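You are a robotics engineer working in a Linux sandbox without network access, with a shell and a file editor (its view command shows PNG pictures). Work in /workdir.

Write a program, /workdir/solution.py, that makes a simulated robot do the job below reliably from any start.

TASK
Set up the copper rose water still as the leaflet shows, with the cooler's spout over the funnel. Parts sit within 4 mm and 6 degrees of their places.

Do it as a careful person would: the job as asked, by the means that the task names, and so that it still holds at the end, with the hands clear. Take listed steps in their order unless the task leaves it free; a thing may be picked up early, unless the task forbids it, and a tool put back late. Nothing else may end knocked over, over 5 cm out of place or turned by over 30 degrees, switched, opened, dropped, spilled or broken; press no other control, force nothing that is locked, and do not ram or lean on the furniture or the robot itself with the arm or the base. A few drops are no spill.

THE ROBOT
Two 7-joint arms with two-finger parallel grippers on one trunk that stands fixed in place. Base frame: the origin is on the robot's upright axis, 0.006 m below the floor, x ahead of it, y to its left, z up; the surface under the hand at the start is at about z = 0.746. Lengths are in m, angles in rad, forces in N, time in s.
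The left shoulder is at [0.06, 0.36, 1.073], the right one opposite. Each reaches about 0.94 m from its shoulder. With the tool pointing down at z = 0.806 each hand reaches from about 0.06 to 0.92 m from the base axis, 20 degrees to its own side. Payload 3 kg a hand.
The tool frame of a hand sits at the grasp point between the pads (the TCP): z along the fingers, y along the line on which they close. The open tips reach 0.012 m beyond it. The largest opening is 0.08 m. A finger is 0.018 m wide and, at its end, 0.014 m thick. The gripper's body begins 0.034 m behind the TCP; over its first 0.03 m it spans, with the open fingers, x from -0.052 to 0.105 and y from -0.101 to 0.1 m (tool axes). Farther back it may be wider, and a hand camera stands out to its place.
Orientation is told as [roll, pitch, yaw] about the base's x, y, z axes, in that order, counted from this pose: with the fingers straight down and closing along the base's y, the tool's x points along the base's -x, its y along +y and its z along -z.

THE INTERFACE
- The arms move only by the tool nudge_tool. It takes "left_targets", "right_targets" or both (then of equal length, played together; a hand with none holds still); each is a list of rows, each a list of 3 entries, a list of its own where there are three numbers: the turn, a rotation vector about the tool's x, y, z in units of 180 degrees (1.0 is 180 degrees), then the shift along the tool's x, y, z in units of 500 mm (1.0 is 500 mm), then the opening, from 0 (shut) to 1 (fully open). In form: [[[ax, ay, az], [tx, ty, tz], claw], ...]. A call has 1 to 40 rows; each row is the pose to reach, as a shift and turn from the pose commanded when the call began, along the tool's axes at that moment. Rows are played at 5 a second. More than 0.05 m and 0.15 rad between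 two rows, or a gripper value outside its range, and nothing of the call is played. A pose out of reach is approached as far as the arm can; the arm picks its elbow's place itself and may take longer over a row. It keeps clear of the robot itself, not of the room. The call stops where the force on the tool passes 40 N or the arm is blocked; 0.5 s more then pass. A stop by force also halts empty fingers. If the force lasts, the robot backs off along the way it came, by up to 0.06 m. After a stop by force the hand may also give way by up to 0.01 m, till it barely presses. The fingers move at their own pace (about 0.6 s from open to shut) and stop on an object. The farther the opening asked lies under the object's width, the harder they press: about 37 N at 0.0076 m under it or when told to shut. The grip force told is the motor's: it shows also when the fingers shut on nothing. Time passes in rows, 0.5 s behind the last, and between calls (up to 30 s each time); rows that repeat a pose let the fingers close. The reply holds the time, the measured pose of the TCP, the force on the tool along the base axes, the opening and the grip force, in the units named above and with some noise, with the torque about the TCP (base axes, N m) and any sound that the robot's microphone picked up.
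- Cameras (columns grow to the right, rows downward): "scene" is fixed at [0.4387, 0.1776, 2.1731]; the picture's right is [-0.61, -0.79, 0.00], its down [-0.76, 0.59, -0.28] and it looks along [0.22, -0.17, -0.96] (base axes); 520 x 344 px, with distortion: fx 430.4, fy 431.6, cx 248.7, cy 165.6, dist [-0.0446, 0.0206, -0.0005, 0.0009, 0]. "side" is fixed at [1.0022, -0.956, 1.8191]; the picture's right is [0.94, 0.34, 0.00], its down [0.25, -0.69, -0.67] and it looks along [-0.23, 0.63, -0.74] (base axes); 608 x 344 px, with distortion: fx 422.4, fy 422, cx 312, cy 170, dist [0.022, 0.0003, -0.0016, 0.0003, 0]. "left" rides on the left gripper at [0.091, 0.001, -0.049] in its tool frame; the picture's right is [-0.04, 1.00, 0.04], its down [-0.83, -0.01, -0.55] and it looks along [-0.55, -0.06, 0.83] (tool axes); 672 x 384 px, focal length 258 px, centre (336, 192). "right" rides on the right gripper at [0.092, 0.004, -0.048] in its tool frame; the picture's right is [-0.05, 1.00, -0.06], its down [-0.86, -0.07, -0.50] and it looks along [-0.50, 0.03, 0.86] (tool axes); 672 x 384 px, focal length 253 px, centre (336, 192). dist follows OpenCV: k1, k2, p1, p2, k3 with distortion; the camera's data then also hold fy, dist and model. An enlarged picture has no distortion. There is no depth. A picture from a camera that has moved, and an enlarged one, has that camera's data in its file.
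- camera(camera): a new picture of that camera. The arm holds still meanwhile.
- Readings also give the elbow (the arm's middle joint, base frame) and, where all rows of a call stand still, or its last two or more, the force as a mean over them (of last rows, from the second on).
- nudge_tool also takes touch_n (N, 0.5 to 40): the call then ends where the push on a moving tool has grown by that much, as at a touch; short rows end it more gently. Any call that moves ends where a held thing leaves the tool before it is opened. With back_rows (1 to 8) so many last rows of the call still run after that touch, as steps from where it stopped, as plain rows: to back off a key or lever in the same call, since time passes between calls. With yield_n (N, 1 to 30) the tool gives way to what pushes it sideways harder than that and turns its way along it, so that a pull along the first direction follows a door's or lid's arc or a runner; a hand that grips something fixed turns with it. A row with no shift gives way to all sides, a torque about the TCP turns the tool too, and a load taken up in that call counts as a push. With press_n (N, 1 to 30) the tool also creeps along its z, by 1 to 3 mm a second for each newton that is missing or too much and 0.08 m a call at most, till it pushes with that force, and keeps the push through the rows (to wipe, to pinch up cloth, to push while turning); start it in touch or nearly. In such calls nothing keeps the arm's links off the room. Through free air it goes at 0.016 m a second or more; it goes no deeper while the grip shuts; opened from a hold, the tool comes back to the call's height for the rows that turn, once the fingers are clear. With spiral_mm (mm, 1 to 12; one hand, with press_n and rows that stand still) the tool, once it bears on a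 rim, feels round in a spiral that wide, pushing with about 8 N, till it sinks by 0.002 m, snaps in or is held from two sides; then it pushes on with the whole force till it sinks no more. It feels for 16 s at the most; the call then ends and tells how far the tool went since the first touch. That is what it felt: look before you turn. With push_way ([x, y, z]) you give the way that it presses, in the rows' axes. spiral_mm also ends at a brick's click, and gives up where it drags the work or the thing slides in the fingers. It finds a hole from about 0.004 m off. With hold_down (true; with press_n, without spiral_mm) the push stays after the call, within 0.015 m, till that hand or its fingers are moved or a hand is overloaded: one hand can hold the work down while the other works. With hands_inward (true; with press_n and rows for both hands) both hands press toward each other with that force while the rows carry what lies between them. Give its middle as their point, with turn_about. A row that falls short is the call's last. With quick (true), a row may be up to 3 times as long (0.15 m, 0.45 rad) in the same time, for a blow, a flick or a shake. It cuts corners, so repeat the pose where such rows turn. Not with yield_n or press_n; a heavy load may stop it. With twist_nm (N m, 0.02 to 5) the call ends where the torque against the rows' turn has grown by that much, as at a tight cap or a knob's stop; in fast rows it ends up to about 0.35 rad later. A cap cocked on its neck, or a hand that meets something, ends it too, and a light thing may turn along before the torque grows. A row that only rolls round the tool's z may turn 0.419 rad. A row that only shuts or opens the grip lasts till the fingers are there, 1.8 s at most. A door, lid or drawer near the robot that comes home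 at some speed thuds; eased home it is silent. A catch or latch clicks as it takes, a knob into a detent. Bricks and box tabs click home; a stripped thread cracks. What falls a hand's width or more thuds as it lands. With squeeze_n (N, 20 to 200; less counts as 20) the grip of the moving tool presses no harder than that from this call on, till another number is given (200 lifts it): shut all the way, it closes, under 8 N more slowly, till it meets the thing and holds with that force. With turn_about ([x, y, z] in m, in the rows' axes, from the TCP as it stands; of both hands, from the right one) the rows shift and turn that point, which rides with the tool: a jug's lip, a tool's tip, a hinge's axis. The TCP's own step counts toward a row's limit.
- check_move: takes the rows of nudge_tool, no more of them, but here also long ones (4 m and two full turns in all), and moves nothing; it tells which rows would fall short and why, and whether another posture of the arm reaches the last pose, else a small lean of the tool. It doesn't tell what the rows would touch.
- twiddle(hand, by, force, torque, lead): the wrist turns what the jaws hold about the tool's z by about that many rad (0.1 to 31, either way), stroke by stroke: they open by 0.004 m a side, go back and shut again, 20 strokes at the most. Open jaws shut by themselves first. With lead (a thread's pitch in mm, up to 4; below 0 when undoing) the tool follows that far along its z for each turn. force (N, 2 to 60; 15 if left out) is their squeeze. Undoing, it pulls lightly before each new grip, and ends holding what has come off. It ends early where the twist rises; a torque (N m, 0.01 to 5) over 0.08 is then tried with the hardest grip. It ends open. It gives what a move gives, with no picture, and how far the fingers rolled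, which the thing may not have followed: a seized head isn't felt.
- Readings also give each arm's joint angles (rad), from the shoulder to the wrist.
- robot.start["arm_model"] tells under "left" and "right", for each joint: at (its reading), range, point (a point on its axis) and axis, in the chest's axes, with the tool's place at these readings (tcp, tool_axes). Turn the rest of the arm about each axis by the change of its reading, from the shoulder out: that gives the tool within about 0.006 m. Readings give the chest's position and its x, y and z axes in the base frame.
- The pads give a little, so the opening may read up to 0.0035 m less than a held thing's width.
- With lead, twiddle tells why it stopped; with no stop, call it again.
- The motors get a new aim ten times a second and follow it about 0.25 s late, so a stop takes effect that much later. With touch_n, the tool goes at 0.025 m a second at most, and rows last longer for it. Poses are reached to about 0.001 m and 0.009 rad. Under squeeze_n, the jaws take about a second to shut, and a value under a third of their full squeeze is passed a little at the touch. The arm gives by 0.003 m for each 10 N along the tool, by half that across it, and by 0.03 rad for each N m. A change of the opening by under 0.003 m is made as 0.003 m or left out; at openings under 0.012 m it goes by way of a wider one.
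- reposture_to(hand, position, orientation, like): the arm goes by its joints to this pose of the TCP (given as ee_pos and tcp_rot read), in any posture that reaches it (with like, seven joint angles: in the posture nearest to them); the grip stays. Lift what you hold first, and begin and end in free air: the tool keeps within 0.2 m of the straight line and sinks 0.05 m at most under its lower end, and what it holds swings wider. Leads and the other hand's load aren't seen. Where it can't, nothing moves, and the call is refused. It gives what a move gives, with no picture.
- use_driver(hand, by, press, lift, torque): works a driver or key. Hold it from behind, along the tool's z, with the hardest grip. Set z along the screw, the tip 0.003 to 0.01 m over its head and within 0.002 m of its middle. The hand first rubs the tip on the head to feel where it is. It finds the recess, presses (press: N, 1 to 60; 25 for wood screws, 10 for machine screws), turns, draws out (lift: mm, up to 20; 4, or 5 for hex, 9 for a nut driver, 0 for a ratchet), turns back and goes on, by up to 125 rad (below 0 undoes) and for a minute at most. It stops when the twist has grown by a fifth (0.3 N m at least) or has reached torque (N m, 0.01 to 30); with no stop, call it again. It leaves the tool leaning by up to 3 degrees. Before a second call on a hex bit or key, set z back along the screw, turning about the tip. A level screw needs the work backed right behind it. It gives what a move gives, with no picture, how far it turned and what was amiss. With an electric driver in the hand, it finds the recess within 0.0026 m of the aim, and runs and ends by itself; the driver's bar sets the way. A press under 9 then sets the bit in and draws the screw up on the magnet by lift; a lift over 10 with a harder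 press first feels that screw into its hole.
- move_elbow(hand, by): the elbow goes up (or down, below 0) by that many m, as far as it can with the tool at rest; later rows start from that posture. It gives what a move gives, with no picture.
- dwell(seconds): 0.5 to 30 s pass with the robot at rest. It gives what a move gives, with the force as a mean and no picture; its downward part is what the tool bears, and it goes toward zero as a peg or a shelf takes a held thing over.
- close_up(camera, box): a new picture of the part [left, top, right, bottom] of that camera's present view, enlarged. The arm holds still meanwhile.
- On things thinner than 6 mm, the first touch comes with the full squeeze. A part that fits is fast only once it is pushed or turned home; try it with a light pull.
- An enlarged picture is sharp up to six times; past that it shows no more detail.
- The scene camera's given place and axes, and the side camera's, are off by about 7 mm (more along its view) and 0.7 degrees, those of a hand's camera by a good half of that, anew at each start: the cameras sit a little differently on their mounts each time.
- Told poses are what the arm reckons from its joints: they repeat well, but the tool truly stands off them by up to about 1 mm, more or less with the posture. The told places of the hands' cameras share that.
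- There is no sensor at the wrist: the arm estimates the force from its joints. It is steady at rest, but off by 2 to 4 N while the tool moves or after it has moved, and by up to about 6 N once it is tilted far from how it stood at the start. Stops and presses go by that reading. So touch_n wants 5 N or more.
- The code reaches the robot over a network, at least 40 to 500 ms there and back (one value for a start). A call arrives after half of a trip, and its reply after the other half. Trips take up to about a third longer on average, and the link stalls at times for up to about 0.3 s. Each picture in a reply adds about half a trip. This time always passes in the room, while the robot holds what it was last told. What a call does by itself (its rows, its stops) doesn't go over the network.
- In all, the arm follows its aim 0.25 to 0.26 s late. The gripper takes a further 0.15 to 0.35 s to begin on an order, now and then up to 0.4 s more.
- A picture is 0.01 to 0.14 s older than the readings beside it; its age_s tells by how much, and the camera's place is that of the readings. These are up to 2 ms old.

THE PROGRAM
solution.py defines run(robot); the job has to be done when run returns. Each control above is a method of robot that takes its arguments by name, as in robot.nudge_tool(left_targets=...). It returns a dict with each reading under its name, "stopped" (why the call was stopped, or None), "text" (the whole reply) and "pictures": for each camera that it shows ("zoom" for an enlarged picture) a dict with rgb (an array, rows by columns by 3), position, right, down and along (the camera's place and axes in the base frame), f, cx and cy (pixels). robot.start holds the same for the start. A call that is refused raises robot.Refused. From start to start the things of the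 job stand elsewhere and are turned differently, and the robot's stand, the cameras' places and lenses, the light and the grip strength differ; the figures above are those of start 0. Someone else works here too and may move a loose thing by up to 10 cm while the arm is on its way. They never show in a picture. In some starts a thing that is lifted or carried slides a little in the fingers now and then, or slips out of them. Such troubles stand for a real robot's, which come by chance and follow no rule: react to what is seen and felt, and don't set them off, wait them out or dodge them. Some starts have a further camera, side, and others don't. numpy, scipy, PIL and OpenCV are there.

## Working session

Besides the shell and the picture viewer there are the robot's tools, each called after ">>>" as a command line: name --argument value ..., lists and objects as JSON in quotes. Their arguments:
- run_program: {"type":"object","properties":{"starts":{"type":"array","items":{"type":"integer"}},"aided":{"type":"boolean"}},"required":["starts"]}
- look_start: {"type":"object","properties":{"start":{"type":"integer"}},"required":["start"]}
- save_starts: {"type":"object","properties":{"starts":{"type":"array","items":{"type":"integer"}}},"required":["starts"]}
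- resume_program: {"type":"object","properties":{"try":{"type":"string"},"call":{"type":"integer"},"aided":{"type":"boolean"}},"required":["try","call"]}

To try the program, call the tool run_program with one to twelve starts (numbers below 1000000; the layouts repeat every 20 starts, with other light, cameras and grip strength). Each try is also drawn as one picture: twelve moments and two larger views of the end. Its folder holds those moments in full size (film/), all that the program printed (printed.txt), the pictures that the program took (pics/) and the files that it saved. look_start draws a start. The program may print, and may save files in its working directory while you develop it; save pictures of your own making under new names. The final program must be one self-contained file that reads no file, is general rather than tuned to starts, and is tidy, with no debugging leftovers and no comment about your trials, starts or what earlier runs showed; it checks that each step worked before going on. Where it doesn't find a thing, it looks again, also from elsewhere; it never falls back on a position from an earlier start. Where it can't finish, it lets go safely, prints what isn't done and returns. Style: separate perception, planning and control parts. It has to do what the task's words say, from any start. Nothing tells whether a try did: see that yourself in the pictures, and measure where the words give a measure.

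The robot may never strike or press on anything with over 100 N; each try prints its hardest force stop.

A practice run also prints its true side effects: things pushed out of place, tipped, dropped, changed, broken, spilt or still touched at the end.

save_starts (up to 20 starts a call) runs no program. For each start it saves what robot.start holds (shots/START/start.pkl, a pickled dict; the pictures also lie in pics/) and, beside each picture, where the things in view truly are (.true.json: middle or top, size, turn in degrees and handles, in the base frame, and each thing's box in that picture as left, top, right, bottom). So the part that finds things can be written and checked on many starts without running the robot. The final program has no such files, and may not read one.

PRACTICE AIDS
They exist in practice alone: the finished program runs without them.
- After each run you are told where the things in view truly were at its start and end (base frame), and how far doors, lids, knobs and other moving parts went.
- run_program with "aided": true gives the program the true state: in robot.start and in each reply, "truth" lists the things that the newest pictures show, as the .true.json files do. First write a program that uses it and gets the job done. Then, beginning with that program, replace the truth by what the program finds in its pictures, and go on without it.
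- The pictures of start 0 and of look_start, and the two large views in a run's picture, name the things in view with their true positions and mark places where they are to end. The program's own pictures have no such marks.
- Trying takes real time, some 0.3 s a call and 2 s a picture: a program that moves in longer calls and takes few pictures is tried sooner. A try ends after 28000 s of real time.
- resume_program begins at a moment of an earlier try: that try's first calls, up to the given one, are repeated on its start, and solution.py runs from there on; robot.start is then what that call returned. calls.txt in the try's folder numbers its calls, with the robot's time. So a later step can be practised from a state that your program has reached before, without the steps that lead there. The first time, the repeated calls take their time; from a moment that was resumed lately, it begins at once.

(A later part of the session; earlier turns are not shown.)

```bash
cd /workdir && cat src/20_kit.py src/25_robot.py src/70_arm.py
```

```text
# ======================================================================================
# Models: the kit. All of it shares one scale, which is measured on the board.
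# ======================================================================================

LEG_PLACES = [(52 * np.cos(a * DEG), 52 * np.sin(a * DEG)) for a in (90, 210, 330)]
PILLAR_X, PHIAL_X, SOCKET_X = 125, 188, 42

BOARD = Shape(
    Block((-75, -70, -22), (220, 70, 0), [(*p, 6) for p in LEG_PLACES] + [(PILLAR_X, 0, 10.1)]),
    Lathe([(24.8, 0), (28.7, 0), (28.7, 7), (26.2, 7), (24.8, 5.6)]),
    Lathe([(17.8, 0), (21.7, 0), (21.7, 7), (19.2, 7), (17.8, 5.6)], (PHIAL_X, 0)), period=360)
BURNER = Shape(Lathe([(0, 0), (22, 0), (24, 2), (24, 20), (20, 24), (8, 24), (8, 32), (7, 33),
                      (3, 33), (3, 39.5), (0, 39.5)]), colour="brass")
LEG = Shape(Lathe([(0, 0), (4.7, 0), (5.9, 1.2), (5.9, 82), (4, 82), (4, 90), (2, 94), (0, 94)]),
            colour="dark")
RING = Shape(Lathe([(35.7, 0), (45.5, 0), (45.5, 9.8), (36.8, 9.8), (35.7, 8.7)]),
             lugs=[Lathe([(4.7, 0), (10, 0), (10, 9.8), (5.9, 9.8), (4.7, 8.6)], place)
                   for place in LEG_PLACES], colour="dark", period=120, lies=())
BOILER = Shape(Lathe([(0, 0), (31, 0), (35, 4), (35, 12), (42, 12), (44.7, 17.3), (44.7, 40),
                      (29.2, 59), (29.2, 71.8), (27, 71.8), (25.5, 70.3), (25.5, 59), (40, 40),
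                      (40, 14), (31, 14), (31, 4), (0, 4)]), lies=(90, 116, 180))
PLATE = Shape(Lathe([(0, 0), (21.8, 0), (23.8, 2), (23.8, 10), (2.9, 10), (2.9, 56), (6.4, 56),
                     (6.4, 70), (4.4, 72), (0, 72)]), colour="brass", lies=(106,))
COLUMN = Shape(Lathe([(20.9, 0), (23.3, 0), (24.8, 1.5), (24.8, 12), (29.3, 12), (29.3, 50.5),
                      (30, 52.5), (30, 55.5), (29.3, 57.5), (29.3, 62), (26.5, 62), (25.3, 60.8),
                      (25.3, 22), (18.8, 22), (18.8, 12), (20.9, 12)]), lies=(90, 180))
PETALS = Shape(Lathe([(0, 0), (22.2, 0), (24.2, 2), (24.2, 25), (22.7, 25), (22.7, 21.4),
                      (3, 21.4), (3, 38), (6.5, 38), (6.5, 52), (4.5, 54), (0, 54)]),
               colour="red", lies=(90, 123))
DOME = Shape(Lathe([(20.7, 0), (23.3, 0), (24.8, 1.5), (24.8, 12), (28.8, 12), (32.4, 25),
                    (30.2, 31.7), (10, 50), (10, 64), (7.4, 64), (5.4, 62), (5.4, 50), (0, 50),
                    (0, 42), (20.7, 31)]), lies=(72, 122))
PILLAR = Shape(Lathe([(0, 0), (8, 0), (10, 2), (10, 16), (19.9, 16), (19.9, 111), (18.9, 112),
                      (5, 112), (5, 120.5), (3.5, 122), (0, 122)]))
PHIAL = Shape(Lathe([(0, 0), (14.8, 0), (16.8, 2), (16.8, 43), (10, 52.5), (10, 62), (6.1, 62),
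                     (6.1, 42), (0, 42)]), colour="blue")
FUNNEL = Shape(Lathe([(0, 0), (3.5, 0), (5, 1.5), (5, 13), (9, 13), (9, 16), (18.8, 28),
                      (18.8, 36), (15.7, 36), (5.4, 17), (0, 17)]), colour="other", lies=(62.5, 180))
COOLER = Shape(Lathe([(0, 0), (29.7, 0), (30.7, 1), (30.7, 75), (28, 75), (26.7, 73.7), (26.7, 16),
                      (0, 16)]),
               lugs=[Tube([(29, 20.5), (59.5, 17.1), (62.6, 13.6), (62.6, 5)], 2.9)],
               period=360, lies=(90, -90, 180))
COIL = Shape(Lathe([(0, 0), (24.2, 0), (25.4, 3), (25.4, 47), (22.8, 49.1), (20.2, 47), (20.2, 2),
                    (7, 2), (7, 71), (10, 71), (10, 85), (7.4, 85), (5.4, 83), (5.4, 71), (0, 71)]),
             lies=(90, 112))
COIL_STEM = Shape(Lathe([(0, 52), (7, 52), (7, 71), (10, 71), (10, 85), (7.4, 85), (5.4, 83),
                         (5.4, 71), (0, 71)]))
THERMOMETER = Shape(Lathe([(0, 0), (1.4, 0), (2.4, 1), (2.4, 19), (15, 19), (15, 29), (14, 30), (13.2, 30),
                           (13.2, 30.4), (1.4, 30.4), (1.4, 30.5), (0, 30.5)]),
                    colour="other", lies=(57, 90, 180))
PIPE = Shape(Lathe([(0, 76), (6.9, 76), (6.9, 100.2), (4.4, 100.2), (2.9, 98.7), (2.9, 81), (0, 81)],
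                   (SOCKET_X, 0)),
             *(Lathe([(0, z), (3.2, z), (4.7, z + 1.5), (4.7, z + 20.5), (0, z + 20.5)], (x, 0))
               for x, z in ((0, 40.3), (PILLAR_X, 0))),
             Tube([(0, 61), (0, 75.5), (3.3, 81.2), (11.1, 83), (116.3, 52.6), (122.5, 47.2),
                   (PILLAR_X, 40.4), (PILLAR_X, 20.5)], 4.75), period=360, lies=(88, -88))

LEG_RACK = Shape(Block((-65, -25, 0), (65, 25, 25)), period=180)
SMALL_PARTS_RACK = Shape(Block((-100, -30, 0), (100, 30, 23.5)), period=180)
PIPE_RACK = Shape(Block((-22.5, -30, -4), (147.5, 30, 14)),
                  Block((-17, -17, 14), (17, 17, 54), [(0, 0, 5.8)]), period=360)
RACKED_PIPE = Shape(*PIPE.solids, *PIPE_RACK.solids, period=360)
LEAFLET = Shape(Block((4, -193, -4), (288, 193, 0)), Block((12, -186, -1), (93, 186, 0)),
                Block((173, -186, -1), (254, 186, 0)))
LEAFLET_LEAN = 61 * DEG
TABLE = Shape(Block((0, -600, -30), (700, 600, 0)))
WALLS = Shape(Block((-130, 670, 0), (800, 900, 1000)), Block((700, -900, 0), (900, 900, 1000)))


@dataclass(frozen=True)
class Joint:
    """A point of a part that belongs on a point of its host."""
    host: str
    on_host: tuple
    on_part: tuple = (0, 0, 0)


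def all_round(x=0):
    return tuple((x, 0, yaw) for yaw in range(0, 360, 10))


def round_ring(radius, angles, yaws):
    return tuple((radius * np.cos(angle * DEG), radius * np.sin(angle * DEG), angle + yaw)
                 for angle in angles for yaw in yaws)


@dataclass(frozen=True)
class Hold:
    """A way to grip a part, with the jaws closing level."""
    width: float
    limit: float                 # how far down the part the fingertips may come
    places: tuple = all_round()  # x and y on the part, and the tool's yaw in degrees
    gape: float = 18             # by how much the jaws part from it to come to it
    play: float = 10             # and to let it go
    from_inside: bool = False
    spare: bool = False          # for a fallen part; then they come no higher than that limit
    cost: float = 0


def spare_holds(width, *limits, x=0):
    return [Hold(width, limit, all_round(x), spare=True, cost=5) for limit in limits]


@dataclass(frozen=True)
class Step:
    """A part and how it is put in place."""
    name: str
    shape: Shape
    joints: list
    depth: float              # how far it goes into or over its hosts
    holds: list
    standing_cost: float = 3  # how unwelcome it is to stand it on the table for a new grip
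    fall: float = 0           # how far over its seat it is let go, where the fingers can't follow
    showing: Shape = None     # what shows of it in its seat, where that is little


LEGS = ("first leg", "second leg", "third leg")
STEPS = (
    Step("burner", BURNER, [Joint("board", (0, 0, 0))], 7, [Hold(48, 8.5), Hold(16, 25, cost=2)]),
    *(Step(name, LEG, [Joint("board", (*place, -18))], 18,
           [Hold(11.8, 57), Hold(11.8, 66, cost=1), *spare_holds(11.8, 20, 50)], standing_cost=9)
      for name, place in zip(LEGS, LEG_PLACES)),
    Step("ring", RING, [Joint(name, (0, 0, 82), (*place, 0)) for name, place in zip(LEGS, LEG_PLACES)],
         12, [Hold(71.4, 2, gape=16, from_inside=True),
              Hold(9.8, 2, round_ring(40.6, range(0, 360, 15), (-90, 90)), cost=1.5),
              Hold(20, 2, round_ring(56, (90, 210, 330), (-10, 0, 10, 170, 180, 190)), cost=3)]),
    Step("boiler", BOILER, [Joint("ring", (0, 0, -2.2))], 12, [Hold(58.4, 60)]),
    Step("sieve plate", PLATE, [Joint("boiler", (0, 0, 4))], 68,
         [Hold(12.8, 61, play=4), *spare_holds(47.6, 16)], fall=8),
    Step("column", COLUMN, [Joint("boiler", (0, 0, 59.8))], 12,
         [Hold(58.6, 34), Hold(58.6, 44, cost=1), *spare_holds(58.6, 28)]),
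    Step("petal sieve", PETALS, [Joint("column", (0, 0, 22))], 40,
         [Hold(13, 42.5, play=5), Hold(48.4, 6, cost=12)]),
    Step("dome", DOME, [Joint("column", (0, 0, 50))], 12, [Hold(20, 51), Hold(64.8, 15, cost=12)]),
    Step("phial", PHIAL, [Joint("board", (PHIAL_X, 0, 0))], 7,
         [Hold(33.6, 29), Hold(20, 53, cost=2), *spare_holds(33.6, 26)]),
    Step("pillar", PILLAR, [Joint("board", (PILLAR_X, 0, -16))], 16,
         [Hold(39.8, 92), *spare_holds(39.8, 40, 70, 100)], standing_cost=9),
    Step("funnel", FUNNEL, [Joint("phial", (0, 0, 49))], 13, [Hold(37.6, 23), *spare_holds(10, 12)],
         standing_cost=12),
    Step("cooler", COOLER, [Joint("pillar", (0, 0, 112))], 10, [Hold(61.4, 46), Hold(61.4, 55, cost=1)]),
    Step("coil", COIL, [Joint("cooler", (0, 0, 16))], 59, [Hold(20, 69), Hold(50.8, 24, cost=12)],
         showing=COIL_STEM),
    Step("pipe", PIPE, [Joint("dome", (0, 0, 50), (0, 0, 40)),
                        Joint("coil", (0, 0, 71), (PILLAR_X, 0, 0))],
         14, [Hold(13.8, 87, all_round(SOCKET_X)), Hold(9.4, 51, ((85, 0, 0), (85, 0, 180)), cost=3),
              *spare_holds(9.4, 64), *spare_holds(9.4, 28, x=PILLAR_X)], standing_cost=np.inf),
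    Step("thermometer", THERMOMETER, [Joint("pipe", (SOCKET_X, 0, 82))], 19,
         [Hold(30, 21), *spare_holds(4.8, 16)], standing_cost=np.inf),
)
BOARD_STEP = Step("board", BOARD, [], 0, [Hold(57.4, 1.5), Hold(43.4, 1.5, all_round(PHIAL_X))])
RACKS = {"pipe rack": PIPE_RACK, "small parts rack": SMALL_PARTS_RACK, "leg rack": LEG_RACK}
RACK_SLOTS = {"pillar": (-65, 0, 7), "funnel": (5, 0, 11), "thermometer": (70, 0, 5)}
LEG_SLOTS = ((-45, 0, 4), (0, 0, 4), (45, 0, 4))
RACKED = (*LEGS, *RACK_SLOTS, "pipe")
# ======================================================================================
# Models: the robot
# ======================================================================================

SIDES = {"left": 1, "right": -1}
FULL_OPENING = 0.08
FINGERTIP_THICKNESS = 0.014
PAD_MIDDLE = 0.003
CAMERA = np.array([0.091, 0.0, -0.049])
POINTING_DOWN = np.diag([-1.0, 1.0, -1.0])
FINGER = Shape(Block((-9.3, 0, -5), (9.3, 14, 11)), Block((-10, 5, -22), (10, 21, -5)),
               Block((-10.5, 10, -38), (10.5, 27, -22)))
OPEN_FINGERTIPS = Shape(*(Block((-9.3, min(ys), -4.7), (9.3, max(ys), 9.7))
                          for ys in ((40.4, 49), (49, 54), (-40.4, -49), (-49, -54))))
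PARKED_JOINTS = [0, -0.5, 0, 1.9, 0, 1.7, 0]
PARKED_ARM = Shape(Block((-450, -110, -20), (70, 110, 400)))


def tool_poses(values):
    """Tool poses from rows of x, y, z, roll, pitch and yaw."""
    values = np.atleast_2d(values)
    poses = np.tile(np.eye(4), (len(values), 1, 1))
    poses[:, :3, :3] = Rotation.from_euler("xyz", values[:, 3:]).as_matrix() @ POINTING_DOWN
    poses[:, :3, 3] = values[:, :3]
    return poses


def parking(side):
    """Where a hand waits, out of the other one's way."""
    return np.array([0.45, 0.36 * SIDES[side], 1.33])


def fingers(tool, width):
    return [Body(FINGER, tool @ frame(yaw=yaw) @ frame((0, width / 2, 0))) for yaw in (0, np.pi)]


def hand_balls(width):
    """Balls (x, y, z, radius) that cover the hand; all but the fingertips have a margin."""
    finger = np.vstack([grid([-7.3, 0, 7.3], [2, 12], [10, -2], [2]),
                        [[0, 7, 4, 7], [0, 13, -15, 11], [0, 18, -29, 13]]])
    finger[:, 1] += width / 2 / MM
    body = [grid([-11, 11], np.linspace(-92, 92, 11), [-48], [15]),
            grid([0], np.linspace(-72, 72, 5), [-82], [38]), grid([-41], [-8, 8], [-62, -80], [17]),
            [[91, 0, -49, 25], [70, 0, -65, 12], [50, 0, -75, 12]],
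            grid([0], [0], [-130, -170, -210, -250], [56])]
    return np.vstack([finger, finger * [1, -1, 1, 1], *body]) * MM


class Linkage:
    """Where an arm's links stand for given tool poses, with the elbow kept up."""
    UPPER_ARM, FOREARM, WRIST_OFFSET, HAND = 0.3266, 0.3928, 0.088, 0.207
    LONGEST = 0.714
    ROLL_MIDDLE, ROLL_RANGE = -0.785, 2.65

    def __init__(self, side, start):
        self.sign = SIDES[side]
        self.shoulder = np.add(start["chest position"], start["arm_model"][side]["point"][0])

    def joints(self, poses):
        """The elbow, the wrist, and the direction from the wrist to the tool's axis."""
        axis = poses[:, :3, 2]
        flange, elbow = poses[:, :3, 3] - self.HAND * axis, self.shoulder
        for _ in range(3):
            offset = unit(np.cross(np.cross(axis, flange - elbow), axis))
            wrist = flange - self.WRIST_OFFSET * offset
            span, way = norm(wrist - self.shoulder)[:, None], unit(wrist - self.shoulder)
            out = np.minimum((span ** 2 + self.UPPER_ARM ** 2 - self.FOREARM ** 2) / (2 * span),
                             self.UPPER_ARM)
            rise = np.sqrt(self.UPPER_ARM ** 2 - out ** 2)
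            elbow = self.shoulder + out * way + rise * unit(UP - way * way[:, 2:])
        return elbow, wrist, offset

    def spare_reach(self, poses):
        return self.LONGEST - norm(self.joints(poses)[1] - self.shoulder)

    def spare_turn(self, poses):
        """How far the wrist's joints are from their stops and from lining up."""
        elbow, wrist, offset = self.joints(poses)
        along_x, along_y, _ = np.einsum("ni,nij->jn", offset, poses[:, :3, :3])
        roll = self.sign * np.arctan2(-along_y, -along_x)
        forearm, axis = wrist - elbow, poses[:, :3, 2]
        twist = angle_between(np.cross(UP, forearm), np.cross(forearm, axis))
        return np.min([self.ROLL_RANGE - abs(wrap(roll - self.ROLL_MIDDLE)),
                       angle_between(forearm, axis) - 0.5, 2 - twist], 0)

    def within_reach(self, poses):
        """The poses, drawn in toward the shoulder as far as need be."""
        poses = poses.copy()
        for _ in range(4):
            inward = unit((self.shoulder - poses[:, :3, 3]) * (1 - UP))
            poses[:, :3, 3] += inward * np.maximum(-self.spare_reach(poses), 0)[:, None]
        return poses

    def forearm_balls(self, poses):
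        elbow, wrist, _ = self.joints(poses)
        shares = np.linspace(0, 0.75, 6)[:, None]
        return wrist[:, None] + shares * (elbow - wrist)[:, None], np.full(6, 0.085)

    def values(self, pose):
        """A pose as x, y, z, roll, pitch and the yaw that lies within the wrist's range."""
        angles = Rotation.from_matrix(pose[:3, :3] @ POINTING_DOWN).as_euler("xyz")
        way = pose[:3, 3] - self.shoulder
        middle = np.arctan2(way[1], way[0]) + self.sign * self.ROLL_MIDDLE
        return np.array([*pose[:3, 3], *angles[:2], middle + wrap(angles[2] - middle)])

    def line(self, *poses, step):
        """Tool poses in short steps from the first pose through the others."""
        corners = [self.values(pose) for pose in poses]
        values = []
        for start, end in zip(corners, corners[1:]):
            count = int(max(norm((end - start)[:3]) / step, norm((end - start)[3:]) / 0.12)) + 1
            values.extend(np.linspace(start, end, count + 1)[1:])
        return tool_poses(values)
# ======================================================================================
# Control: one arm
# ======================================================================================


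class Arm:
    """Moves one hand and takes pictures with its camera."""
    ROWS_PER_CALL = 24
    SETTLING_ROWS = 3

    def __init__(self, robot, side):
        self.robot, self.side = robot, side
        self.linkage = Linkage(side, robot.start)
        self.mount = np.eye(4)
        self.load = None  # the held body, in the tool's frame
        self._read(robot.start)
        self.aim, self.opening = self.pose, FULL_OPENING
        self._first_view = View(robot.start["pictures"][side])
        self._camera = inverse(self.pose) @ self._first_view.told

    def _read(self, reply):
        self.pose = tool_poses([*reply[f"{self.side}_ee_pos"], *reply[f"{self.side}_tcp_rot"]])[0]
        self.width = reply[f"{self.side}_width"]
        self.force = np.array(reply[f"{self.side}_force"])
        self.wryness = abs(reply[f"{self.side}_joint angles"][2])

    def _command(self, control, **arguments):
        """Runs a control that moves the arm; tells whether it ran to its end."""
        try:
            reply = control(**arguments)
        except self.robot.Refused as refusal:
            raise Setback(f"a move of the {self.side} arm was refused") from refusal
        self._read(reply)
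        return not reply["stopped"]

    @property
    def held(self):
        """The held body, in the base frame."""
        return self.load.at(self.pose @ self.load.pose)

    @property
    def empty(self):
        """Whether the jaws have come to the opening asked, with nothing in their way."""
        return abs(self.width - self.opening) < 1.2 * MM

    def _play(self, poses, **options):
        """Plays the tool poses in one call; tells whether the hand came to the last one."""
        rows = [[(Rotation.from_matrix(change[:3, :3]).as_rotvec() / np.pi).tolist(),
                 (change[:3, 3] / 0.5).tolist(), float(self.opening / FULL_OPENING)]
                for change in inverse(self.aim) @ poses]
        ended = self._command(self.robot.nudge_tool, **{f"{self.side}_targets": rows}, **options)
        self.aim = poses[-1] if ended else self.pose
        return ended and self._off(self.aim) < 5 * MM

    def _off(self, pose):
        """How far the hand is from the pose."""
        miss, twist = difference(pose, self.pose)
        return max(miss, 0.12 * twist)

    def follow(self, poses, **guards):
        """Goes through the tool poses; tells whether it came to the last one unhindered."""
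        poses = np.concatenate([poses, [poses[-1]] * self.SETTLING_ROWS])
        parts = np.array_split(poses, np.ceil(len(poses) / self.ROWS_PER_CALL))
        if all(self._play(part, **guards) for part in parts):
            return True
        if norm(self.force) > 5 and self._off(self.aim) > MM:
            self._play(self.linkage.line(self.aim, self.pose, step=0.02))
        self.aim = self.pose
        return False

    def fly(self, poses):
        """Goes through tool poses in free air, and makes good what the hand ends off by."""
        self.follow(poses)
        if 1.2 * MM < self._off(poses[-1]) < 12 * MM:
            self.aim = self.pose
            self.follow(poses[-1:], touch_n=15)
        if self._off(poses[-1]) > 5 * MM:
            raise Setback(f"the {self.side} hand was stopped on its way")

    def move(self, pose, step=0.02, **guards):
        """Goes straight to a tool pose; tells whether it came there unhindered."""
        return self.follow(self.linkage.line(self.aim, pose, step=step), **guards)

    def over(self, height):
        return self.linkage.within_reach(raised(self.aim[None], height))[0]

    def rise(self, height):
        self.fly(self.linkage.line(self.aim, self.over(height), step=6 * MM))

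    def straighten(self):
        """Brings the parked arm back into its plain posture."""
        if self.wryness > 0.15:
            self._command(self.robot.reposture_to, hand=self.side, position=parking(self.side).tolist(),
                          orientation=[0, 0, 0], like=PARKED_JOINTS)
            self.aim = self.pose

    def set_opening(self, opening):
        self.opening = opening
        self.follow([self.aim] * 2)

    def _view(self, picture):
        screens = fingers(self.pose, self.width) + ([self.held] if self.load else [])
        return View(picture, self.mount, screens)

    def picture(self):
        return self.robot.camera(camera=self.side)["pictures"][self.side]

    def look(self):
        return self._view(self.picture())

    def look_at(self, points, margin=8 * MM):
        """An enlarged view of the points."""
        lens = self._first_view
        points = np.reshape(points, (-1, 1, 3)) + margin * np.vstack([np.eye(3), -np.eye(3)])
        pixels = lens.project(points.reshape(-1, 3), self.pose @ self._camera @ self.mount)
        low, high = np.clip([pixels.min(0), pixels.max(0)], 0, lens.size)
        half = lens.size / 2 * max(*(high - low) / lens.size, 1 / 6)
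        middle = np.clip((low + high) / 2, half, lens.size - half)
        box = np.round([*middle - half, *middle + half]).astype(int).tolist()
        return self._view(self.robot.close_up(camera=self.side, box=box)["pictures"]["zoom"])

    def look_at_load(self):
        points = self.held.filling
        view = self.look_at([points, points - 0.015 * UP])
        view.screens = fingers(self.pose, self.width)
        return view
```

```bash
cd /workdir && cat src/50_scene.py; cat dev/w4.py; cat dev/far.py | head -50
```

```text
# ======================================================================================
# Perception: where everything is
# ======================================================================================


@dataclass
class Scene:
    """The bodies on the table by name, and which of the parts are in place."""
    bodies: dict = field(default_factory=dict)
    installed: list = field(default_factory=list)
    doubted: set = field(default_factory=set)
    homes: dict = field(default_factory=dict)      # the poses in which things were first found
    last_seen: dict = field(default_factory=dict)  # where things were before they went missing
    scale: float = 1.0
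    level: float = 0.0

    FOUND = 0.33
    FIXTURES = ("table", "walls", "leaflet")

    def furnish(self, views, table, board):
        self.scale, self.level = board.scale, board.outer(BOARD.low)[2]
        table = table.at(displaced(table.pose, (self.level - table.origin[2]) * UP))
        self.bodies = {"table": table, "walls": Body(WALLS, table.pose), "board": board,
                       "leaflet": find_leaflet(views, table)}

    @property
    def undone(self):
        return [step for step in STEPS if step.name not in self.installed]

    def without(self, *names):
        return [body for name, body in self.bodies.items() if name not in names]

    def near(self, point, *but):
        """The things that stand near enough to hide some of what is at the point."""
        return [body for body in self.without(*but, *self.FIXTURES) if body.distance(point) < 0.16]

    def around(self, name):
        return self.near(self.bodies[name].middle, name)

    def could_rest(self, name, body):
        """Whether a part could be as the body is: in nothing but a slot, and borne on all sides."""
        points = body.filling
        slotted = ("board", *RACKS) if name in RACKED and tilt_of(body.pose) < 15 * DEG else ()
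        gaps = np.min([np.maximum(other.distance(points), 0 if other_name in slotted else -1)
                       for other_name, other in self.bodies.items()], 0)
        bearing = (points[gaps < 6 * MM] - points.mean(0)) @ unit(spread_over(1, 0.5)).T
        return gaps.min() > -2.5 * MM and bearing.max(0, initial=-1).min() > -5 * MM

    def standing(self, shape):
        return Body(shape, frame((0, 0, self.level - shape.low[2] * self.scale)), self.scale)

    def gone(self, views, share):
        """The things of which the views show less than that share of what they should."""
        names = []
        for name, body in self.bodies.items():
            if name not in self.FIXTURES:
                found, total = count_edges(views, body, spread_over(2 * MM, 2 * MM), 1.3 * MM,
                                           self.without(name, "table", "walls"))
                if total.min() > 20 + 5 * len(views) and found.max() < share * total.min():
                    names.append(name)
        return names

    def forget(self, name):
        if name in self.bodies:
            self.last_seen[name] = self.bodies.pop(name).middle
        self.installed = [other for other in self.installed if other != name]

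    def take_stock(self, survey):
        """Finds the racks and the parts, standing as they are laid out."""
        wanted = {step.name: step.shape for step in STEPS if step.name not in RACKED}
        wanted.update({**RACKS, "pipe rack": RACKED_PIPE})
        for name in sorted(wanted, key=lambda name: -np.prod(wanted[name].high - wanted[name].low)):
            self._find(survey, name, wanted[name])
        self._look_in_racks(survey.views)
        self.homes = {name: body.pose for name, body in self.bodies.items()}

    def update(self, survey):
        """Follows the board and the racks, and forgets the parts that are not where they were."""
        if "board" in self.gone(survey.views, 0.55):
            board = self.bodies["board"]
            turns = [board.turned(yaw * DEG * UP) for yaw in range(-30, 31, 2)]
            found = ranked(survey.views, turns, spread_over(0.1, 5 * MM), 5 * MM)[0][0]
            found, _ = fit_body(survey.views, found, (0.005, 0.005, 0), (0, 0, 0.03), 8 * MM)
            self.bodies.update(self.moved(["board", *self.installed], found.pose @ inverse(board.pose)))
        shifted = set(self.gone(survey.views, 0.5)) - {"board", *self.installed}
        for name in (shifted | self.doubted | set(self.gone(survey.views, 0.25))) - {"board"}:
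            self.forget(name)
        self.doubted.clear()
        for name in RACKS.keys() - self.bodies.keys():
            self._find(survey, name, RACKS[name])
            self._look_in_racks(survey.views)

    def leads(self, step, survey, thorough=False):
        """The places where a lost part may have come to rest, the likeliest first."""
        part, last_seen, places = self.standing(step.shape), self.last_seen.get(step.name), []
        if thorough and last_seen is not None:
            copies = [copy.shifted((last_seen - copy.middle) * (1 - UP) + rise * MM * UP)
                      for copy in fallen_copies(part) for rise in (5, 16)]
            places.append(ranked(survey.views, copies, spread_over(0.15, 6 * MM), 4 * MM)[0][0].middle)
        copies = [copy.shifted(rise * UP) for copy in fallen_copies(part)
                  for rise in (0, -BOARD.low[2] * self.scale)]
        for guess, _ in survey.leads(copies, self.without("table", "walls"), 300, near=last_seen):
            if all(norm(guess.middle - place) > 0.04 for place in places):
                places.append(guess.middle)
        seats = [self.goal(step)] if self.hosts_ready(step) else []
        seats += [self.homes[step.name]] if step.name in RACKED and step.name in self.homes else []
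        for body in map(part.at, seats):
            score = edge_scores(survey.views, body, spread_over(4 * MM, MM), MM, self.near(body.middle)).max()
            places.insert(0 if score > self.FOUND else 1, body.middle)
        return places

    def _find(self, survey, name, shape):
        body, score = survey.find(self.standing(shape), self.without("table", "walls"))
        if score > self.FOUND:
            self.bodies[name] = body

    def _look_in_racks(self, views):
        if "pipe rack" in self.bodies:
            self.bodies["pipe rack"] = replace(self.bodies["pipe rack"], shape=PIPE_RACK)
        self._look_in_slots(views, "pipe rack", ["pipe"], PIPE, [(0, 0, 0)])
        self._look_in_slots(views, "leg rack", LEGS, LEG, LEG_SLOTS)
        for step in STEPS:
            if step.name in RACK_SLOTS:
                slots = np.array([(1, 1, 1), (-1, 1, 1)]) * RACK_SLOTS[step.name]
                self._look_in_slots(views, "small parts rack", [step.name], step.shape, slots)

    def _look_in_slots(self, views, rack_name, names, shape, slots):
        if rack_name not in self.bodies:
            return
        rack = self.bodies[rack_name]
        guesses = [replace(rack, shape=shape, pose=rack.pose @ frame(np.array(slot) * MM * rack.scale))
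                   for slot in slots]
        scored = ranked(views, guesses, spread_over(6 * MM, MM), MM, self.near(rack.middle))
        found = [body for body, score in scored if score > self.FOUND
                 and all(norm(other.origin - body.origin) > 0.02 for other in self.without(rack_name))]
        self.bodies.update(zip([name for name in names if name not in self.bodies], found))

    def refine(self, name, views, pivot=None, tilt=0.01):
        """Measures a thing anew in close views; tells whether it was seen."""
        body, others = self.bodies[name], self.around(name)
        pivot = frame(body.middle if pivot is None else pivot)
        spread = (2 * MM, 2 * MM, 1.5 * MM), (tilt, tilt, 0.03 if shows_turn(body) else 0)
        guess = ranked(views, [body], spread_over(8 * MM, MM), MM, others)[0][0]
        starts = [guess] if norm(guess.origin - body.origin) < 2.5 * MM else [body, guess]
        body, quality = max((fit_body(views, find_spin(views, start, others), *spread, 3 * MM, others, pivot)
                             for start in starts), key=lambda fit: fit[1])
        if quality > SEEN:
            self.bodies[name] = body
        return quality > SEEN

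    def resting_on(self, name):
        """The steps whose parts are in place on the named one or higher up, the topmost last."""
        names = {name}
        for step in STEPS:
            if step.name in self.installed and any(joint.host in names for joint in step.joints):
                names.add(step.name)
                yield step

    def hosts_ready(self, step):
        return all(joint.host in ("board", *self.installed) for joint in step.joints)

    def mouths(self, step):
        """Where the step's part first meets each of its hosts."""
        return [self.bodies[joint.host].outer((joint.on_host + step.depth * UP) * MM)
                for joint in step.joints]

    def goal(self, step):
        """The pose in which the step's part belongs, going by where its hosts are."""
        on_hosts = np.array([self.bodies[joint.host].outer(np.array(joint.on_host) * MM)
                             for joint in step.joints])
        on_part = np.array([joint.on_part for joint in step.joints]) * MM * self.scale
        yaw = yaw_of(self.bodies["board"].pose)
        if len(step.joints) > 1:
            there, here = ((points - points.mean(0)) @ [1, 1j, 0] for points in (on_hosts, on_part))
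            yaw = np.angle(there @ here.conj())
        return frame(on_hosts.mean(0), yaw) @ frame(-on_part.mean(0))

    def seated(self, step):
        """Whether the step's part is where it belongs."""
        part = self.bodies[step.name]
        turn = yaw_of(part.pose) - yaw_of(self.goal(step))
        twist = wrap(turn, step.shape.period) if step.shape.period else 0
        ideal = part.at(self.goal(step) @ frame(yaw=turn - twist))
        return norm(part.middle - ideal.middle) < 3 * MM and max(tilt_of(part.pose), abs(twist)) < 4 * DEG

    def finished(self):
        """The scene as it will be with every part in its place."""
        scene = replace(self, bodies=dict(self.bodies))
        for step in STEPS:
            scene.bodies[step.name] = Body(step.shape, scene.goal(step), self.scale)
        return scene

    def moved(self, names, motion):
        """The named bodies after a common motion."""
        return {name: self.bodies[name].at(motion @ self.bodies[name].pose) for name in names}
from fits import *
import time
for r in sys.argv[1:]:
    F,_=fits(rundir(r)); f=[f for f in F if f['kind']=='plan'][-1]; S,P=S_(f); st=step_(f['name'])
    for k in range(4):
        t0=time.time(); T=P.transfer(st)
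        if T.side is None or np.isinf(T.cost): print(r,'INF'); break
        b=S.bodies[T.step.name]; print(r,T.step.name,T.side,T.hold.width,T.hold.limit,round(T.cost,1),P.linkages[T.side].values(b.pose@T.grip)[3:]/DEG,P.linkages[T.side].values(T.release)[3:]/DEG,'' if T.spot is None else (T.spot[:3,3],round(tilt_of(T.spot)/DEG)),f'{time.time()-t0:.0f}s')
        if T.spot is None: break
        b=b.at(T.spot)
        if abs(tilt_of(T.spot)-17*DEG)<.02: b=b.tipped(np.copysign(71*DEG,b.pose[2,1]))
        S.bodies[T.step.name]=b
from fits import *
for r in ('027_start40','023_start3002'):
    F,_=fits(rundir(r)); f=[f for f in F if f['kind']=='plan'][-1]; S,P=S_(f); b=S.bodies['boiler']; L=P.linkages['left']
    print(r,S.scale,norm(b.outer([0,0,.07])-L.shoulder))
    for name,h in (('neck',Hold(58.4,60)),('pinch',Hold(3.7,60,round_ring(27.4,range(0,360,5),(-90,90)))),('inside',Hold(51,60,from_inside=True))):
        A=np.arange(-78,79,6); G=P._grips(h,b.pose,A*DEG); T=b.pose@G.reshape(-1,4,4)
        for lim in (54,78):
            s=np.where((L.spare_turn(T)>0)&(np.repeat(abs(A),G.shape[1])<=lim),L.spare_reach(T),-1); i=s.argmax(); print('  ',name,lim,round(s[i]*1e3,1),L.values(T[i])[3:]/DEG)
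```

```bash
cd /workdir && cat dev/tail.py; sed -n 20,99p src/00_head.py; cat tools/ed.py
```

```text
# ---------------- debug tail (dev only)
import time, pickle, os, traceback
np.set_printoptions(precision=1, suppress=True, linewidth=200)
_T0 = time.time(); _LOG = open('log.txt', 'w'); _N = [0]; _TRUTH = {}; _FITS = []; _CUR = ['start']
_SH = {id(v): k for k, v in list(globals().items()) if isinstance(v, Shape)}
def log(*a): print(f'{time.time()-_T0:4.0f}', *a, file=_LOG, flush=True)
def _pb(b): return (_SH[id(b.shape)], b.pose, b.scale)
def _draw(view, b, others):
    im = view.rgb[..., ::-1].copy()
    _, px, _, o = view.trace(b, max(MM, 6 * view.pixel_size(b.middle)), others)
    for p, f in zip(px[view.shows(px)], o[view.shows(px)]): cv2.circle(im, tuple(np.round(p * 16).astype(int)), 13, (0, 255, 0) if f else (255, 255, 0), -1, cv2.LINE_AA, 4)
    return im
def _pv(v):
    if not hasattr(v, 'file'):
        _N[0] += 1; v.file = f'v{_N[0]:03d}.png'; os.makedirs('v', exist_ok=True); cv2.imwrite('v/' + v.file, v.rgb[..., ::-1], [cv2.IMWRITE_PNG_COMPRESSION, 1])
    return dict(file=v.file, pose=v.pose, told=v.told, focal=v.focal, centre=v.centre, screens=[_pb(s) for s in v.screens])
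def _rv(a, b): return Rotation.from_matrix(b[:3, :3] @ a[:3, :3].T).as_rotvec() / DEG
def _keep(kind, name, views, a, b, others, **k):
    _FITS.append(dict(kind=kind, step=_CUR[0], name=name, views=[_pv(v) for v in views], a=_pb(a), b=_pb(b), others=[_pb(o) for o in others], **k)); return f'#{len(_FITS)-1}'
def wrapm(cls, name):
    def deco(f):
        old = getattr(cls, name); setattr(cls, name, lambda s, *a, **k: f(old, s, *a, **k))
    return deco
@wrapm(Scene, 'refine')
def _(old, s, name, views, *a, **k):
    b0 = s.bodies[name]; r = old(s, name, views, *a, **k); _, q, b = _LAST[0]
    log('  fit', _keep('fit', name, views, b0, b, s.around(name), q=q), name, len(views), f'q {q:.2f} d', (b.middle - b0.middle) * 1e3, 'at', b.middle * 1e3, 'tilt', b.pose[:2, 2] / DEG, f'yaw {yaw_of(b.pose)/DEG:.1f}'); return r
def _stock(old, s, survey):
    _FITS.append(dict(kind='stock', views=[_pv(v) for v in survey.views], bodies={n: _pb(b) for n, b in s.bodies.items()}, installed=list(s.installed), scale=s.scale, level=s.level))
    r = old(s, survey); log('stock', f'#{len(_FITS)-1} scale {s.scale:.4f} level {s.level:.4f} missing', [t.name for t in STEPS if t.name not in s.bodies]); return r
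wrapm(Scene, 'take_stock')(_stock); wrapm(Scene, 'update')(_stock)
@wrapm(Scene, 'gone')
def _(old, s, views, share):
    r = old(s, views, share)
    for n in r: log('  gone', share, n, _keep('gone', n, views, s.bodies[n], s.bodies[n], s.around(n)))
    return r
@wrapm(Scene, 'leads')
def _(old, s, step, *a, **k):
    r = old(s, step, *a, **k); log('  leads', step.name, *(p * 1e3 for p in r)); return r
_ff = find_fallen
def find_fallen(views, body, place, others, *a):
    b, q = _ff(views, body, place, others, *a); log('  NOTE fallen', _keep('fallen', '', views, body.shifted(place - body.middle), b, others, q=q), _SH[id(b.shape)], f'q {q:.2f}', b.middle * 1e3, f'tilt {tilt_of(b.pose)/DEG:.0f}'); return b, q
@wrapm(Planner, 'transfer')
def _(old, p, step):
    s = p.scene; _FITS.append(dict(kind='plan', name=step.name, bodies={n: _pb(b) for n, b in s.bodies.items()}, installed=list(s.installed), scale=s.scale, level=s.level)); log(f'plan #{len(_FITS)-1}'); _dump(); return old(p, step)
def _dump(): pickle.dump((_FITS, _TRUTH), open('fits.pkl', 'wb'))
@wrapm(Survey, 'find')
def _(old, s, body, *a, **k):
    r = old(s, body, *a, **k); log('   find', _SH[id(body.shape)], f'{r[1]:.2f}', r[0].middle * 1e3); return r
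_fb = fit_body; _LAST = [None]
def fit_body(views, *a, **k):
    r = _fb(views, *a, **k); _LAST[0] = (views, r[1], r[0]); return r
_fh = find_in_hand
def find_in_hand(view, h0, tool, *a, **k):
    h, q = _fh(view, h0, tool, *a, **k); d = (h.origin - h0.origin) * 1e3
    log('  load', _keep('load', _CUR[0], [view], h0, h, [], tool=tool, q=q), f'q {q:.2f}', 'rot', _rv(h0.pose, h.pose), 'foot', d, 'tilt', h.pose[:2, 2] / DEG, f'NOTE {_CUR[0]} slid' if norm(d) > 2.5 else ''); return h, q
@wrapm(Assembler, 'carry_out')
def _(old, s, t, *a, **k):
    _CUR[0] = t.step.name
    log('==', t.step.name, t.side, f'hold {t.step.holds.index(t.hold) if t.hold in t.step.holds else 9} cost {t.cost:.1f}', 'pitch,yaw', s.arms[t.side].linkage.values(s.scene.bodies[t.step.name].pose @ t.grip)[4:] / DEG, '' if t.spot is None else f'SPOT {t.spot[:3,3]*1e3}', *t.sliding); return old(s, t, *a, **k)
@wrapm(Assembler, 'let_go')
def _(old, s, arm, t, *a, **k):
    step = t.step; g = s.scene.goal(step) if t.spot is None else t.spot; log('  RELEASE off', (arm.held.origin - g[:3, 3]) * 1e3, 'F', arm.force)
    try: return old(s, arm, t, *a, **k)
    finally:
        b = s.scene.bodies.get(step.name)
        if b: log('  RESULT', step.name, 'off', (b.origin - g[:3, 3]) * 1e3, f'tilt {tilt_of(b.pose)/DEG:.1f} yaw {wrap(yaw_of(b.pose)-yaw_of(g), step.shape.period or 1e-6)/DEG:.1f} q {_LAST[0][1]:.2f}')
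@wrapm(Setback, '__init__')
def _(old, s, *a): log('SETBACK', *a); old(s, *a)
class _Robot:
    def __init__(s, r): s.r = r; s.start = r.start; s.Refused = r.Refused; s.n = 0
    def __getattr__(s, name):
        def call(**k):
            s.n += 1; rep = getattr(s.r, name)(**k)
            if name == 'nudge_tool':
                h = 'left' if 'left_targets' in k else 'right'; g = {a: b for a, b in k.items() if 'targets' not in a}
                log(f'     mv c{s.n} t{rep["t"]:.0f} {h[0]} n{len(k[h+"_targets"])}', g or '', np.array(rep[h + '_ee_pos']) * 1e3, np.array(rep[h + '_tcp_rot']) / DEG, 'F', np.array(rep[h + '_force']), f'w {rep[h+"_width"]*1e3:.1f}', 'q', np.array(rep[h + '_joint angles']), ('STOP ' + rep['stopped'][:60]) if rep['stopped'] else '', *[f'{a}={b}' for a, b in rep.items() if 'sound' in a or 'hear' in a or 'micro' in a])
            if name == 'reposture_to': log(f'     posture c{s.n}', np.array(rep[k['hand'] + '_ee_pos']) * 1e3, 'q', np.array(rep[k['hand'] + '_joint angles']), rep['stopped'] or '')
            if 'left the tool' in (rep.get('stopped') or ''): log('NOTE SLIPOUT', _CUR[0], f'c{s.n}', np.array(rep[h + '_ee_pos']) * 1e3)
            if rep.get('truth'): _TRUTH[s.n] = rep['truth']
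            return rep
        return call
log(os.getcwd())
_ST = int(os.getcwd().rsplit('start', 1)[1].split('_')[0]) if 'start' in os.getcwd() else 0
_RNG = np.random.default_rng(_ST); _DROPS = {}
if 1000 <= _ST < 100000:   # forced drops, 4 a run
    _SETS = {1: (1, 2, 3, 9, 12, 16), 2: (11, 15), 3: (10, 13, 14, 16), 4: (11, 12, 15, 16), 5: (15,), 6: (16,), 7: (12, 16), 8: (4, 5, 6, 7, 8, 9), 9: (14, 15, 16)}
    _DROPS = {STEPS[k].name: _RNG.uniform(.05, .95) for k in _SETS[_ST // 1000 % 10]}; log('drops', _DROPS); Assembler.TRIES = 6
@wrapm(Assembler, 'travel')
def _(old, s, arm, pose):
    if arm.load and _CUR[0] in _DROPS:
        f = _DROPS.pop(_CUR[0]); P = s.planner.way(arm.side, arm.aim, pose, max(arm.width, arm.opening), arm.load)
        P = P[:max(1, int(f * len(P)))]; arm.fly(P); keep = arm.opening; inside = keep > arm.width
        arm.set_opening(arm.width - .008 if inside else min(.08, arm.width + .008)); arm.set_opening(keep)
        if not arm.empty: arm.set_opening(.04 if inside else .08); arm.set_opening(keep)
        log('NOTE FORCED', _CUR[0], f'c{arm.robot.n}', arm.held.middle * 1e3, f'fall {(arm.held.bottom - s.scene.level)*1e3:.0f}'); raise Setback('dropped for a test')
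    return old(s, arm, pose)
_run = run
def run(robot):
    try: _run(_Robot(robot))
    except Exception as e: log('NOTE CRASH', repr(e), '\n', traceback.format_exc()); print('CRASH', repr(e))
    finally: _dump(); log('end')
UP = np.array([0.0, 0.0, 1.0])


class Setback(Exception):
    """Something is not as the plan took it to be."""


class NoWay(Setback):
    """A hand can't get through free air to where it is wanted."""


def frame(origin=(0, 0, 0), yaw=0.0):
    """The upright pose at origin, turned by yaw."""
    pose = np.eye(4)
    pose[:2, :2] = [[np.cos(yaw), -np.sin(yaw)], [np.sin(yaw), np.cos(yaw)]]
    pose[:3, 3] = origin
    return pose


def displaced(pose, shift, turn=None):
    """The pose shifted, and turned about its own origin, along the base axes."""
    pose = pose.copy()
    pose[:3, 3] += shift
    if turn is not None:
        pose[:3, :3] = Rotation.from_rotvec(turn).as_matrix() @ pose[:3, :3]
    return pose


def inverse(pose):
    return np.linalg.inv(pose)


def carry(pose, points):
    """Points given in a pose's frame, in the base frame."""
    return np.asarray(points) @ pose[:3, :3].T + pose[:3, 3]


def norm(vectors):
    return np.linalg.norm(vectors, axis=-1)


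def unit(vectors):
    return vectors / (norm(vectors)[..., None] + 1e-12)


def angle_between(vectors, others):
    return np.arccos(np.clip(np.sum(unit(vectors) * unit(others), -1), -1, 1))


def wrap(angle, period=2 * np.pi):
    return (angle + period / 2) % period - period / 2


def yaw_of(pose):
    return np.arctan2(pose[1, 0], pose[0, 0])


def tilt_of(pose):
    return np.arccos(np.clip(pose[2, 2], -1, 1))


def grid(*axes):
    """All combinations of the axes' values, one a row."""
    return np.stack(np.meshgrid(*axes, indexing="ij"), -1).reshape(-1, len(axes))


def ramp(value, zero, one):
    return np.clip((value - zero) / (one - zero), 0, 1)


def spread_over(reach, step):
    """Level shifts on a square grid round zero."""
    steps = np.arange(-round(reach / step), round(reach / step) + 1) * step
    return grid(steps, steps, [0.0])


def difference(pose, other):
    """The distance and the angle between two poses."""
    change = inverse(pose) @ other
    return norm(change[:3, 3]), Rotation.from_matrix(change[:3, :3]).magnitude()
import glob
def F(n): return glob.glob(f'/workdir/src/{n}_*.py')[0] if str(n).isdigit() else '/workdir/'+n
def sub(n,a,b,count=1):
    s=open(F(n)).read(); assert s.count(a)>=1 and (count==0 or s.count(a)==count),(n,a,s.count(a)); open(F(n),'w').write(s.replace(a,b))
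def cut(n,a,b,new):
    """replace from the start of a up to (not including) b"""
    s=open(F(n)).read(); i=s.index(a); j=len(s) if b is None else s.index(b,i); open(F(n),'w').write(s[:i]+new+s[j:])
```

```bash
cd /workdir && grep -n "def filling" -A16 src/10_solids.py | head -40; cat dev/hem.py; cat tools/sq.sh tools/st.sh; sed -n 1,40p dev/fits.py
```

```text
168:    def filling(self):
169-        """Points in the shape, ordered so that any first few are spread all over it."""
170-        points = grid(*(np.linspace(a + MM, b - MM, min(int((b - a) / (1.8 * MM)), 61))
171-                        for a, b in zip(self.low, self.high)))
172-        points = points[self.distance(points) <= 0]
173-        chosen, gaps = [], np.full(len(points), np.inf)
174-        for _ in range(120):
175-            chosen.append(points[gaps.argmax()])
176-            gaps = np.minimum(gaps, norm(points - chosen[-1]))
177-        return np.array(chosen)
178-
179-
180-@dataclass(frozen=True, eq=False)
181-class Body:
182-    """A shape at a pose and a scale, with a margin that distances are counted from."""
183-    shape: Shape
184-    pose: np.ndarray
--
229:    def filling(self):
230-        return self.outer(self.shape.filling)
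231-
232-    @property
233-    def lugs(self):
234-        return replace(self, shape=self.shape.lugs)
235-
236-    @property
237-    def bottom(self):
238-        """The height of its lowest point."""
239-        from_afar = self.inner(self.middle + [7.0, 3.0, 0])
240-        return self.outer(self.shape.edges(from_afar, MM)[0])[:, 2].min()
241-
242-    @property
243-    def upright(self):
244-        return tilt_of(self.pose) < 6 * DEG
245-
from plan import *
def samples(seed,sts,n=2):
  rng=np.random.default_rng(seed)
  for st in sts:
    S=scene_of(st); LK={h:Linkage(h,st0) for h in SIDES}; S.homes={n:b.pose for n,b in S.bodies.items()}
    for step in STEPS:
        g=S.goal(step)
        for rep in range(n if re.search('leg|phial|pillar|funnel|pipe|therm|coil',step.name) else 0):
            for k in range(200):
                u=max(0,rng.uniform(-.3,.8)); p=S.bodies[step.name].middle*(1-u)+g[:3,3]*u+rng.normal(0,.045,3); tilt=step.shape.lies[0] if step.name!='pipe' else rng.choice(step.shape.lies)
                b=S.standing(step.shape).tipped(tilt).turned(rng.uniform(0,6.28)*UP); b=b.shifted((p-b.middle)*(1-UP))
                room=min(o.distance(b.filling).min() for o in S.without('table',step.name))
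                if room>0.003 and S.bodies['table'].inner(b.middle)[0]>.01:
                    yield st,step,replace(S,bodies={**S.bodies,step.name:b},installed=list(S.installed)),LK,room; break
        S.bodies[step.name]=S.bodies[step.name].at(g); S.installed.append(step.name)
if __name__=='__main__':
  N=Counter(); X=defaultdict(list)
  for st,step,S2,LK,room in samples(int(sys.argv[1]),map(int,sys.argv[2:])):
    tight=replace(step,holds=[replace(h,gape=7,play=min(h.play,6)) for h in step.holds]); b=S2.bodies[step.name]
    def ok(bodies):
        P=Planner(replace(S2,bodies=bodies),LK); k=54+6*round(tilt_of(b.pose)/(6*DEG))
        return any(np.isfinite(P._grip_costs(side,tight,h,P._grips(h,b.pose,np.arange(-k,k+1,6)*DEG),b.pose)).any() for h in tight.holds for side in SIDES)
    nm=step.name.split()[-1]; N[nm]+=1
    if ok(S2.bodies): continue
    near=[n for n in S2.bodies if n not in('table',step.name) and S2.bodies[n].distance(b.middle)<.16]
    kind=lambda n:0 if n in S2.installed or n in('board','leaflet','walls') else 1 if n in RACKS else 2 if n in RACKED else 3
    B={k:v for k,v in S2.bodies.items() if k not in near}
    if not ok(B): X[nm].append('reach'); continue
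    need=[]
    for n in sorted(near,key=kind):
        if ok({**B,n:S2.bodies[n]}): B[n]=S2.bodies[n]
        else: need.append('FKrl'[kind(n)])
    X[nm].append(f'{"".join(need)}{room*1e3:.0f}')
  for n in N: print(n,N[n],*X[n])
#!/bin/bash
# sq.sh RUNDIR FROMREGEX TOREGEX : condensed log between
awk -v a="$2" -v b="$3" '$0~a{f=1} f{print} $0~b{if(f) exit}' /workdir/runs/$1/log.txt | sed -E 's/ q \[[^]]*\]//; s/^ *[0-9]+ +//; s/ +/ /g; s/ t[0-9]+ / /; s/stopped in row [0-9]+ \([a-z ]*\)://; s/\{.touch_n.: ([0-9]+)\}/T\1/' | cut -c1-140
#!/bin/bash
# summary of run $1
for d in $(ls -d /workdir/runs/$1_start* | sort -V); do echo "${d##*/}: $(grep -c 'RESULT' $d/log.txt) results, $(grep -c ' stock' $d/log.txt) surveys, $(tail -n1 $d/log.txt | cut -c1-12)"; grep -E 'SETBACK|NOTE' $d/log.txt | cut -c1-120; done
from core import *
import os
def B_(t): return Body(globals()[t[0]],t[1],t[2])
def V_(run,d):
    v=View.__new__(View); v.rgb=np.ascontiguousarray(cv2.imread(f'{run}/v/{d["file"]}')[...,::-1]); v.size=np.array(v.rgb.shape[1::-1]); v.pose,v.told,v.focal,v.centre=d['pose'],d['told'],d['focal'],d['centre']; v.screens=tuple(map(B_,d['screens'])); v._responses={}; return v
def rundir(r): return glob.glob(f'/workdir/runs/{r}')[0] if '_' in r else sorted(glob.glob(f'/workdir/runs/*_start{r}'))[-1]
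def fits(run): return pickle.load(open(run+'/fits.pkl','rb'))
if __name__=='__main__':
    run=rundir(sys.argv[1]); F,_=fits(run); ims=[]
    for a in sys.argv[3:]:
        i,_,k=a.partition(':'); f=F[int(i)]
        for d in (f['views'] if not k else [f['views'][int(j)] for j in k.split(',')]):
            v=V_(run,d); ims.append(draw(v,[B_(f['b'])],[B_(o) for o in f['others']]) if 'b' in f else v.rgb[...,::-1].copy())
            cv2.putText(ims[-1],a,(5,20),0,.7,(255,0,255),2)
    c=int(sys.argv[2]); cv2.imwrite('/workdir/pics/m.png',mont(ims,c,min(1,2.2/c)))
st0=pickle.load(open('/workdir/shots/0/start.pkl','rb'))
def S_(f):
    S=Scene({n:B_(b) for n,b in f['bodies'].items()},list(f['installed']),scale=f['scale'],level=f['level']); return S,Planner(S,{h:Linkage(h,st0) for h in SIDES})
def step_(n): return next(s for s in STEPS if s.name==n)
```

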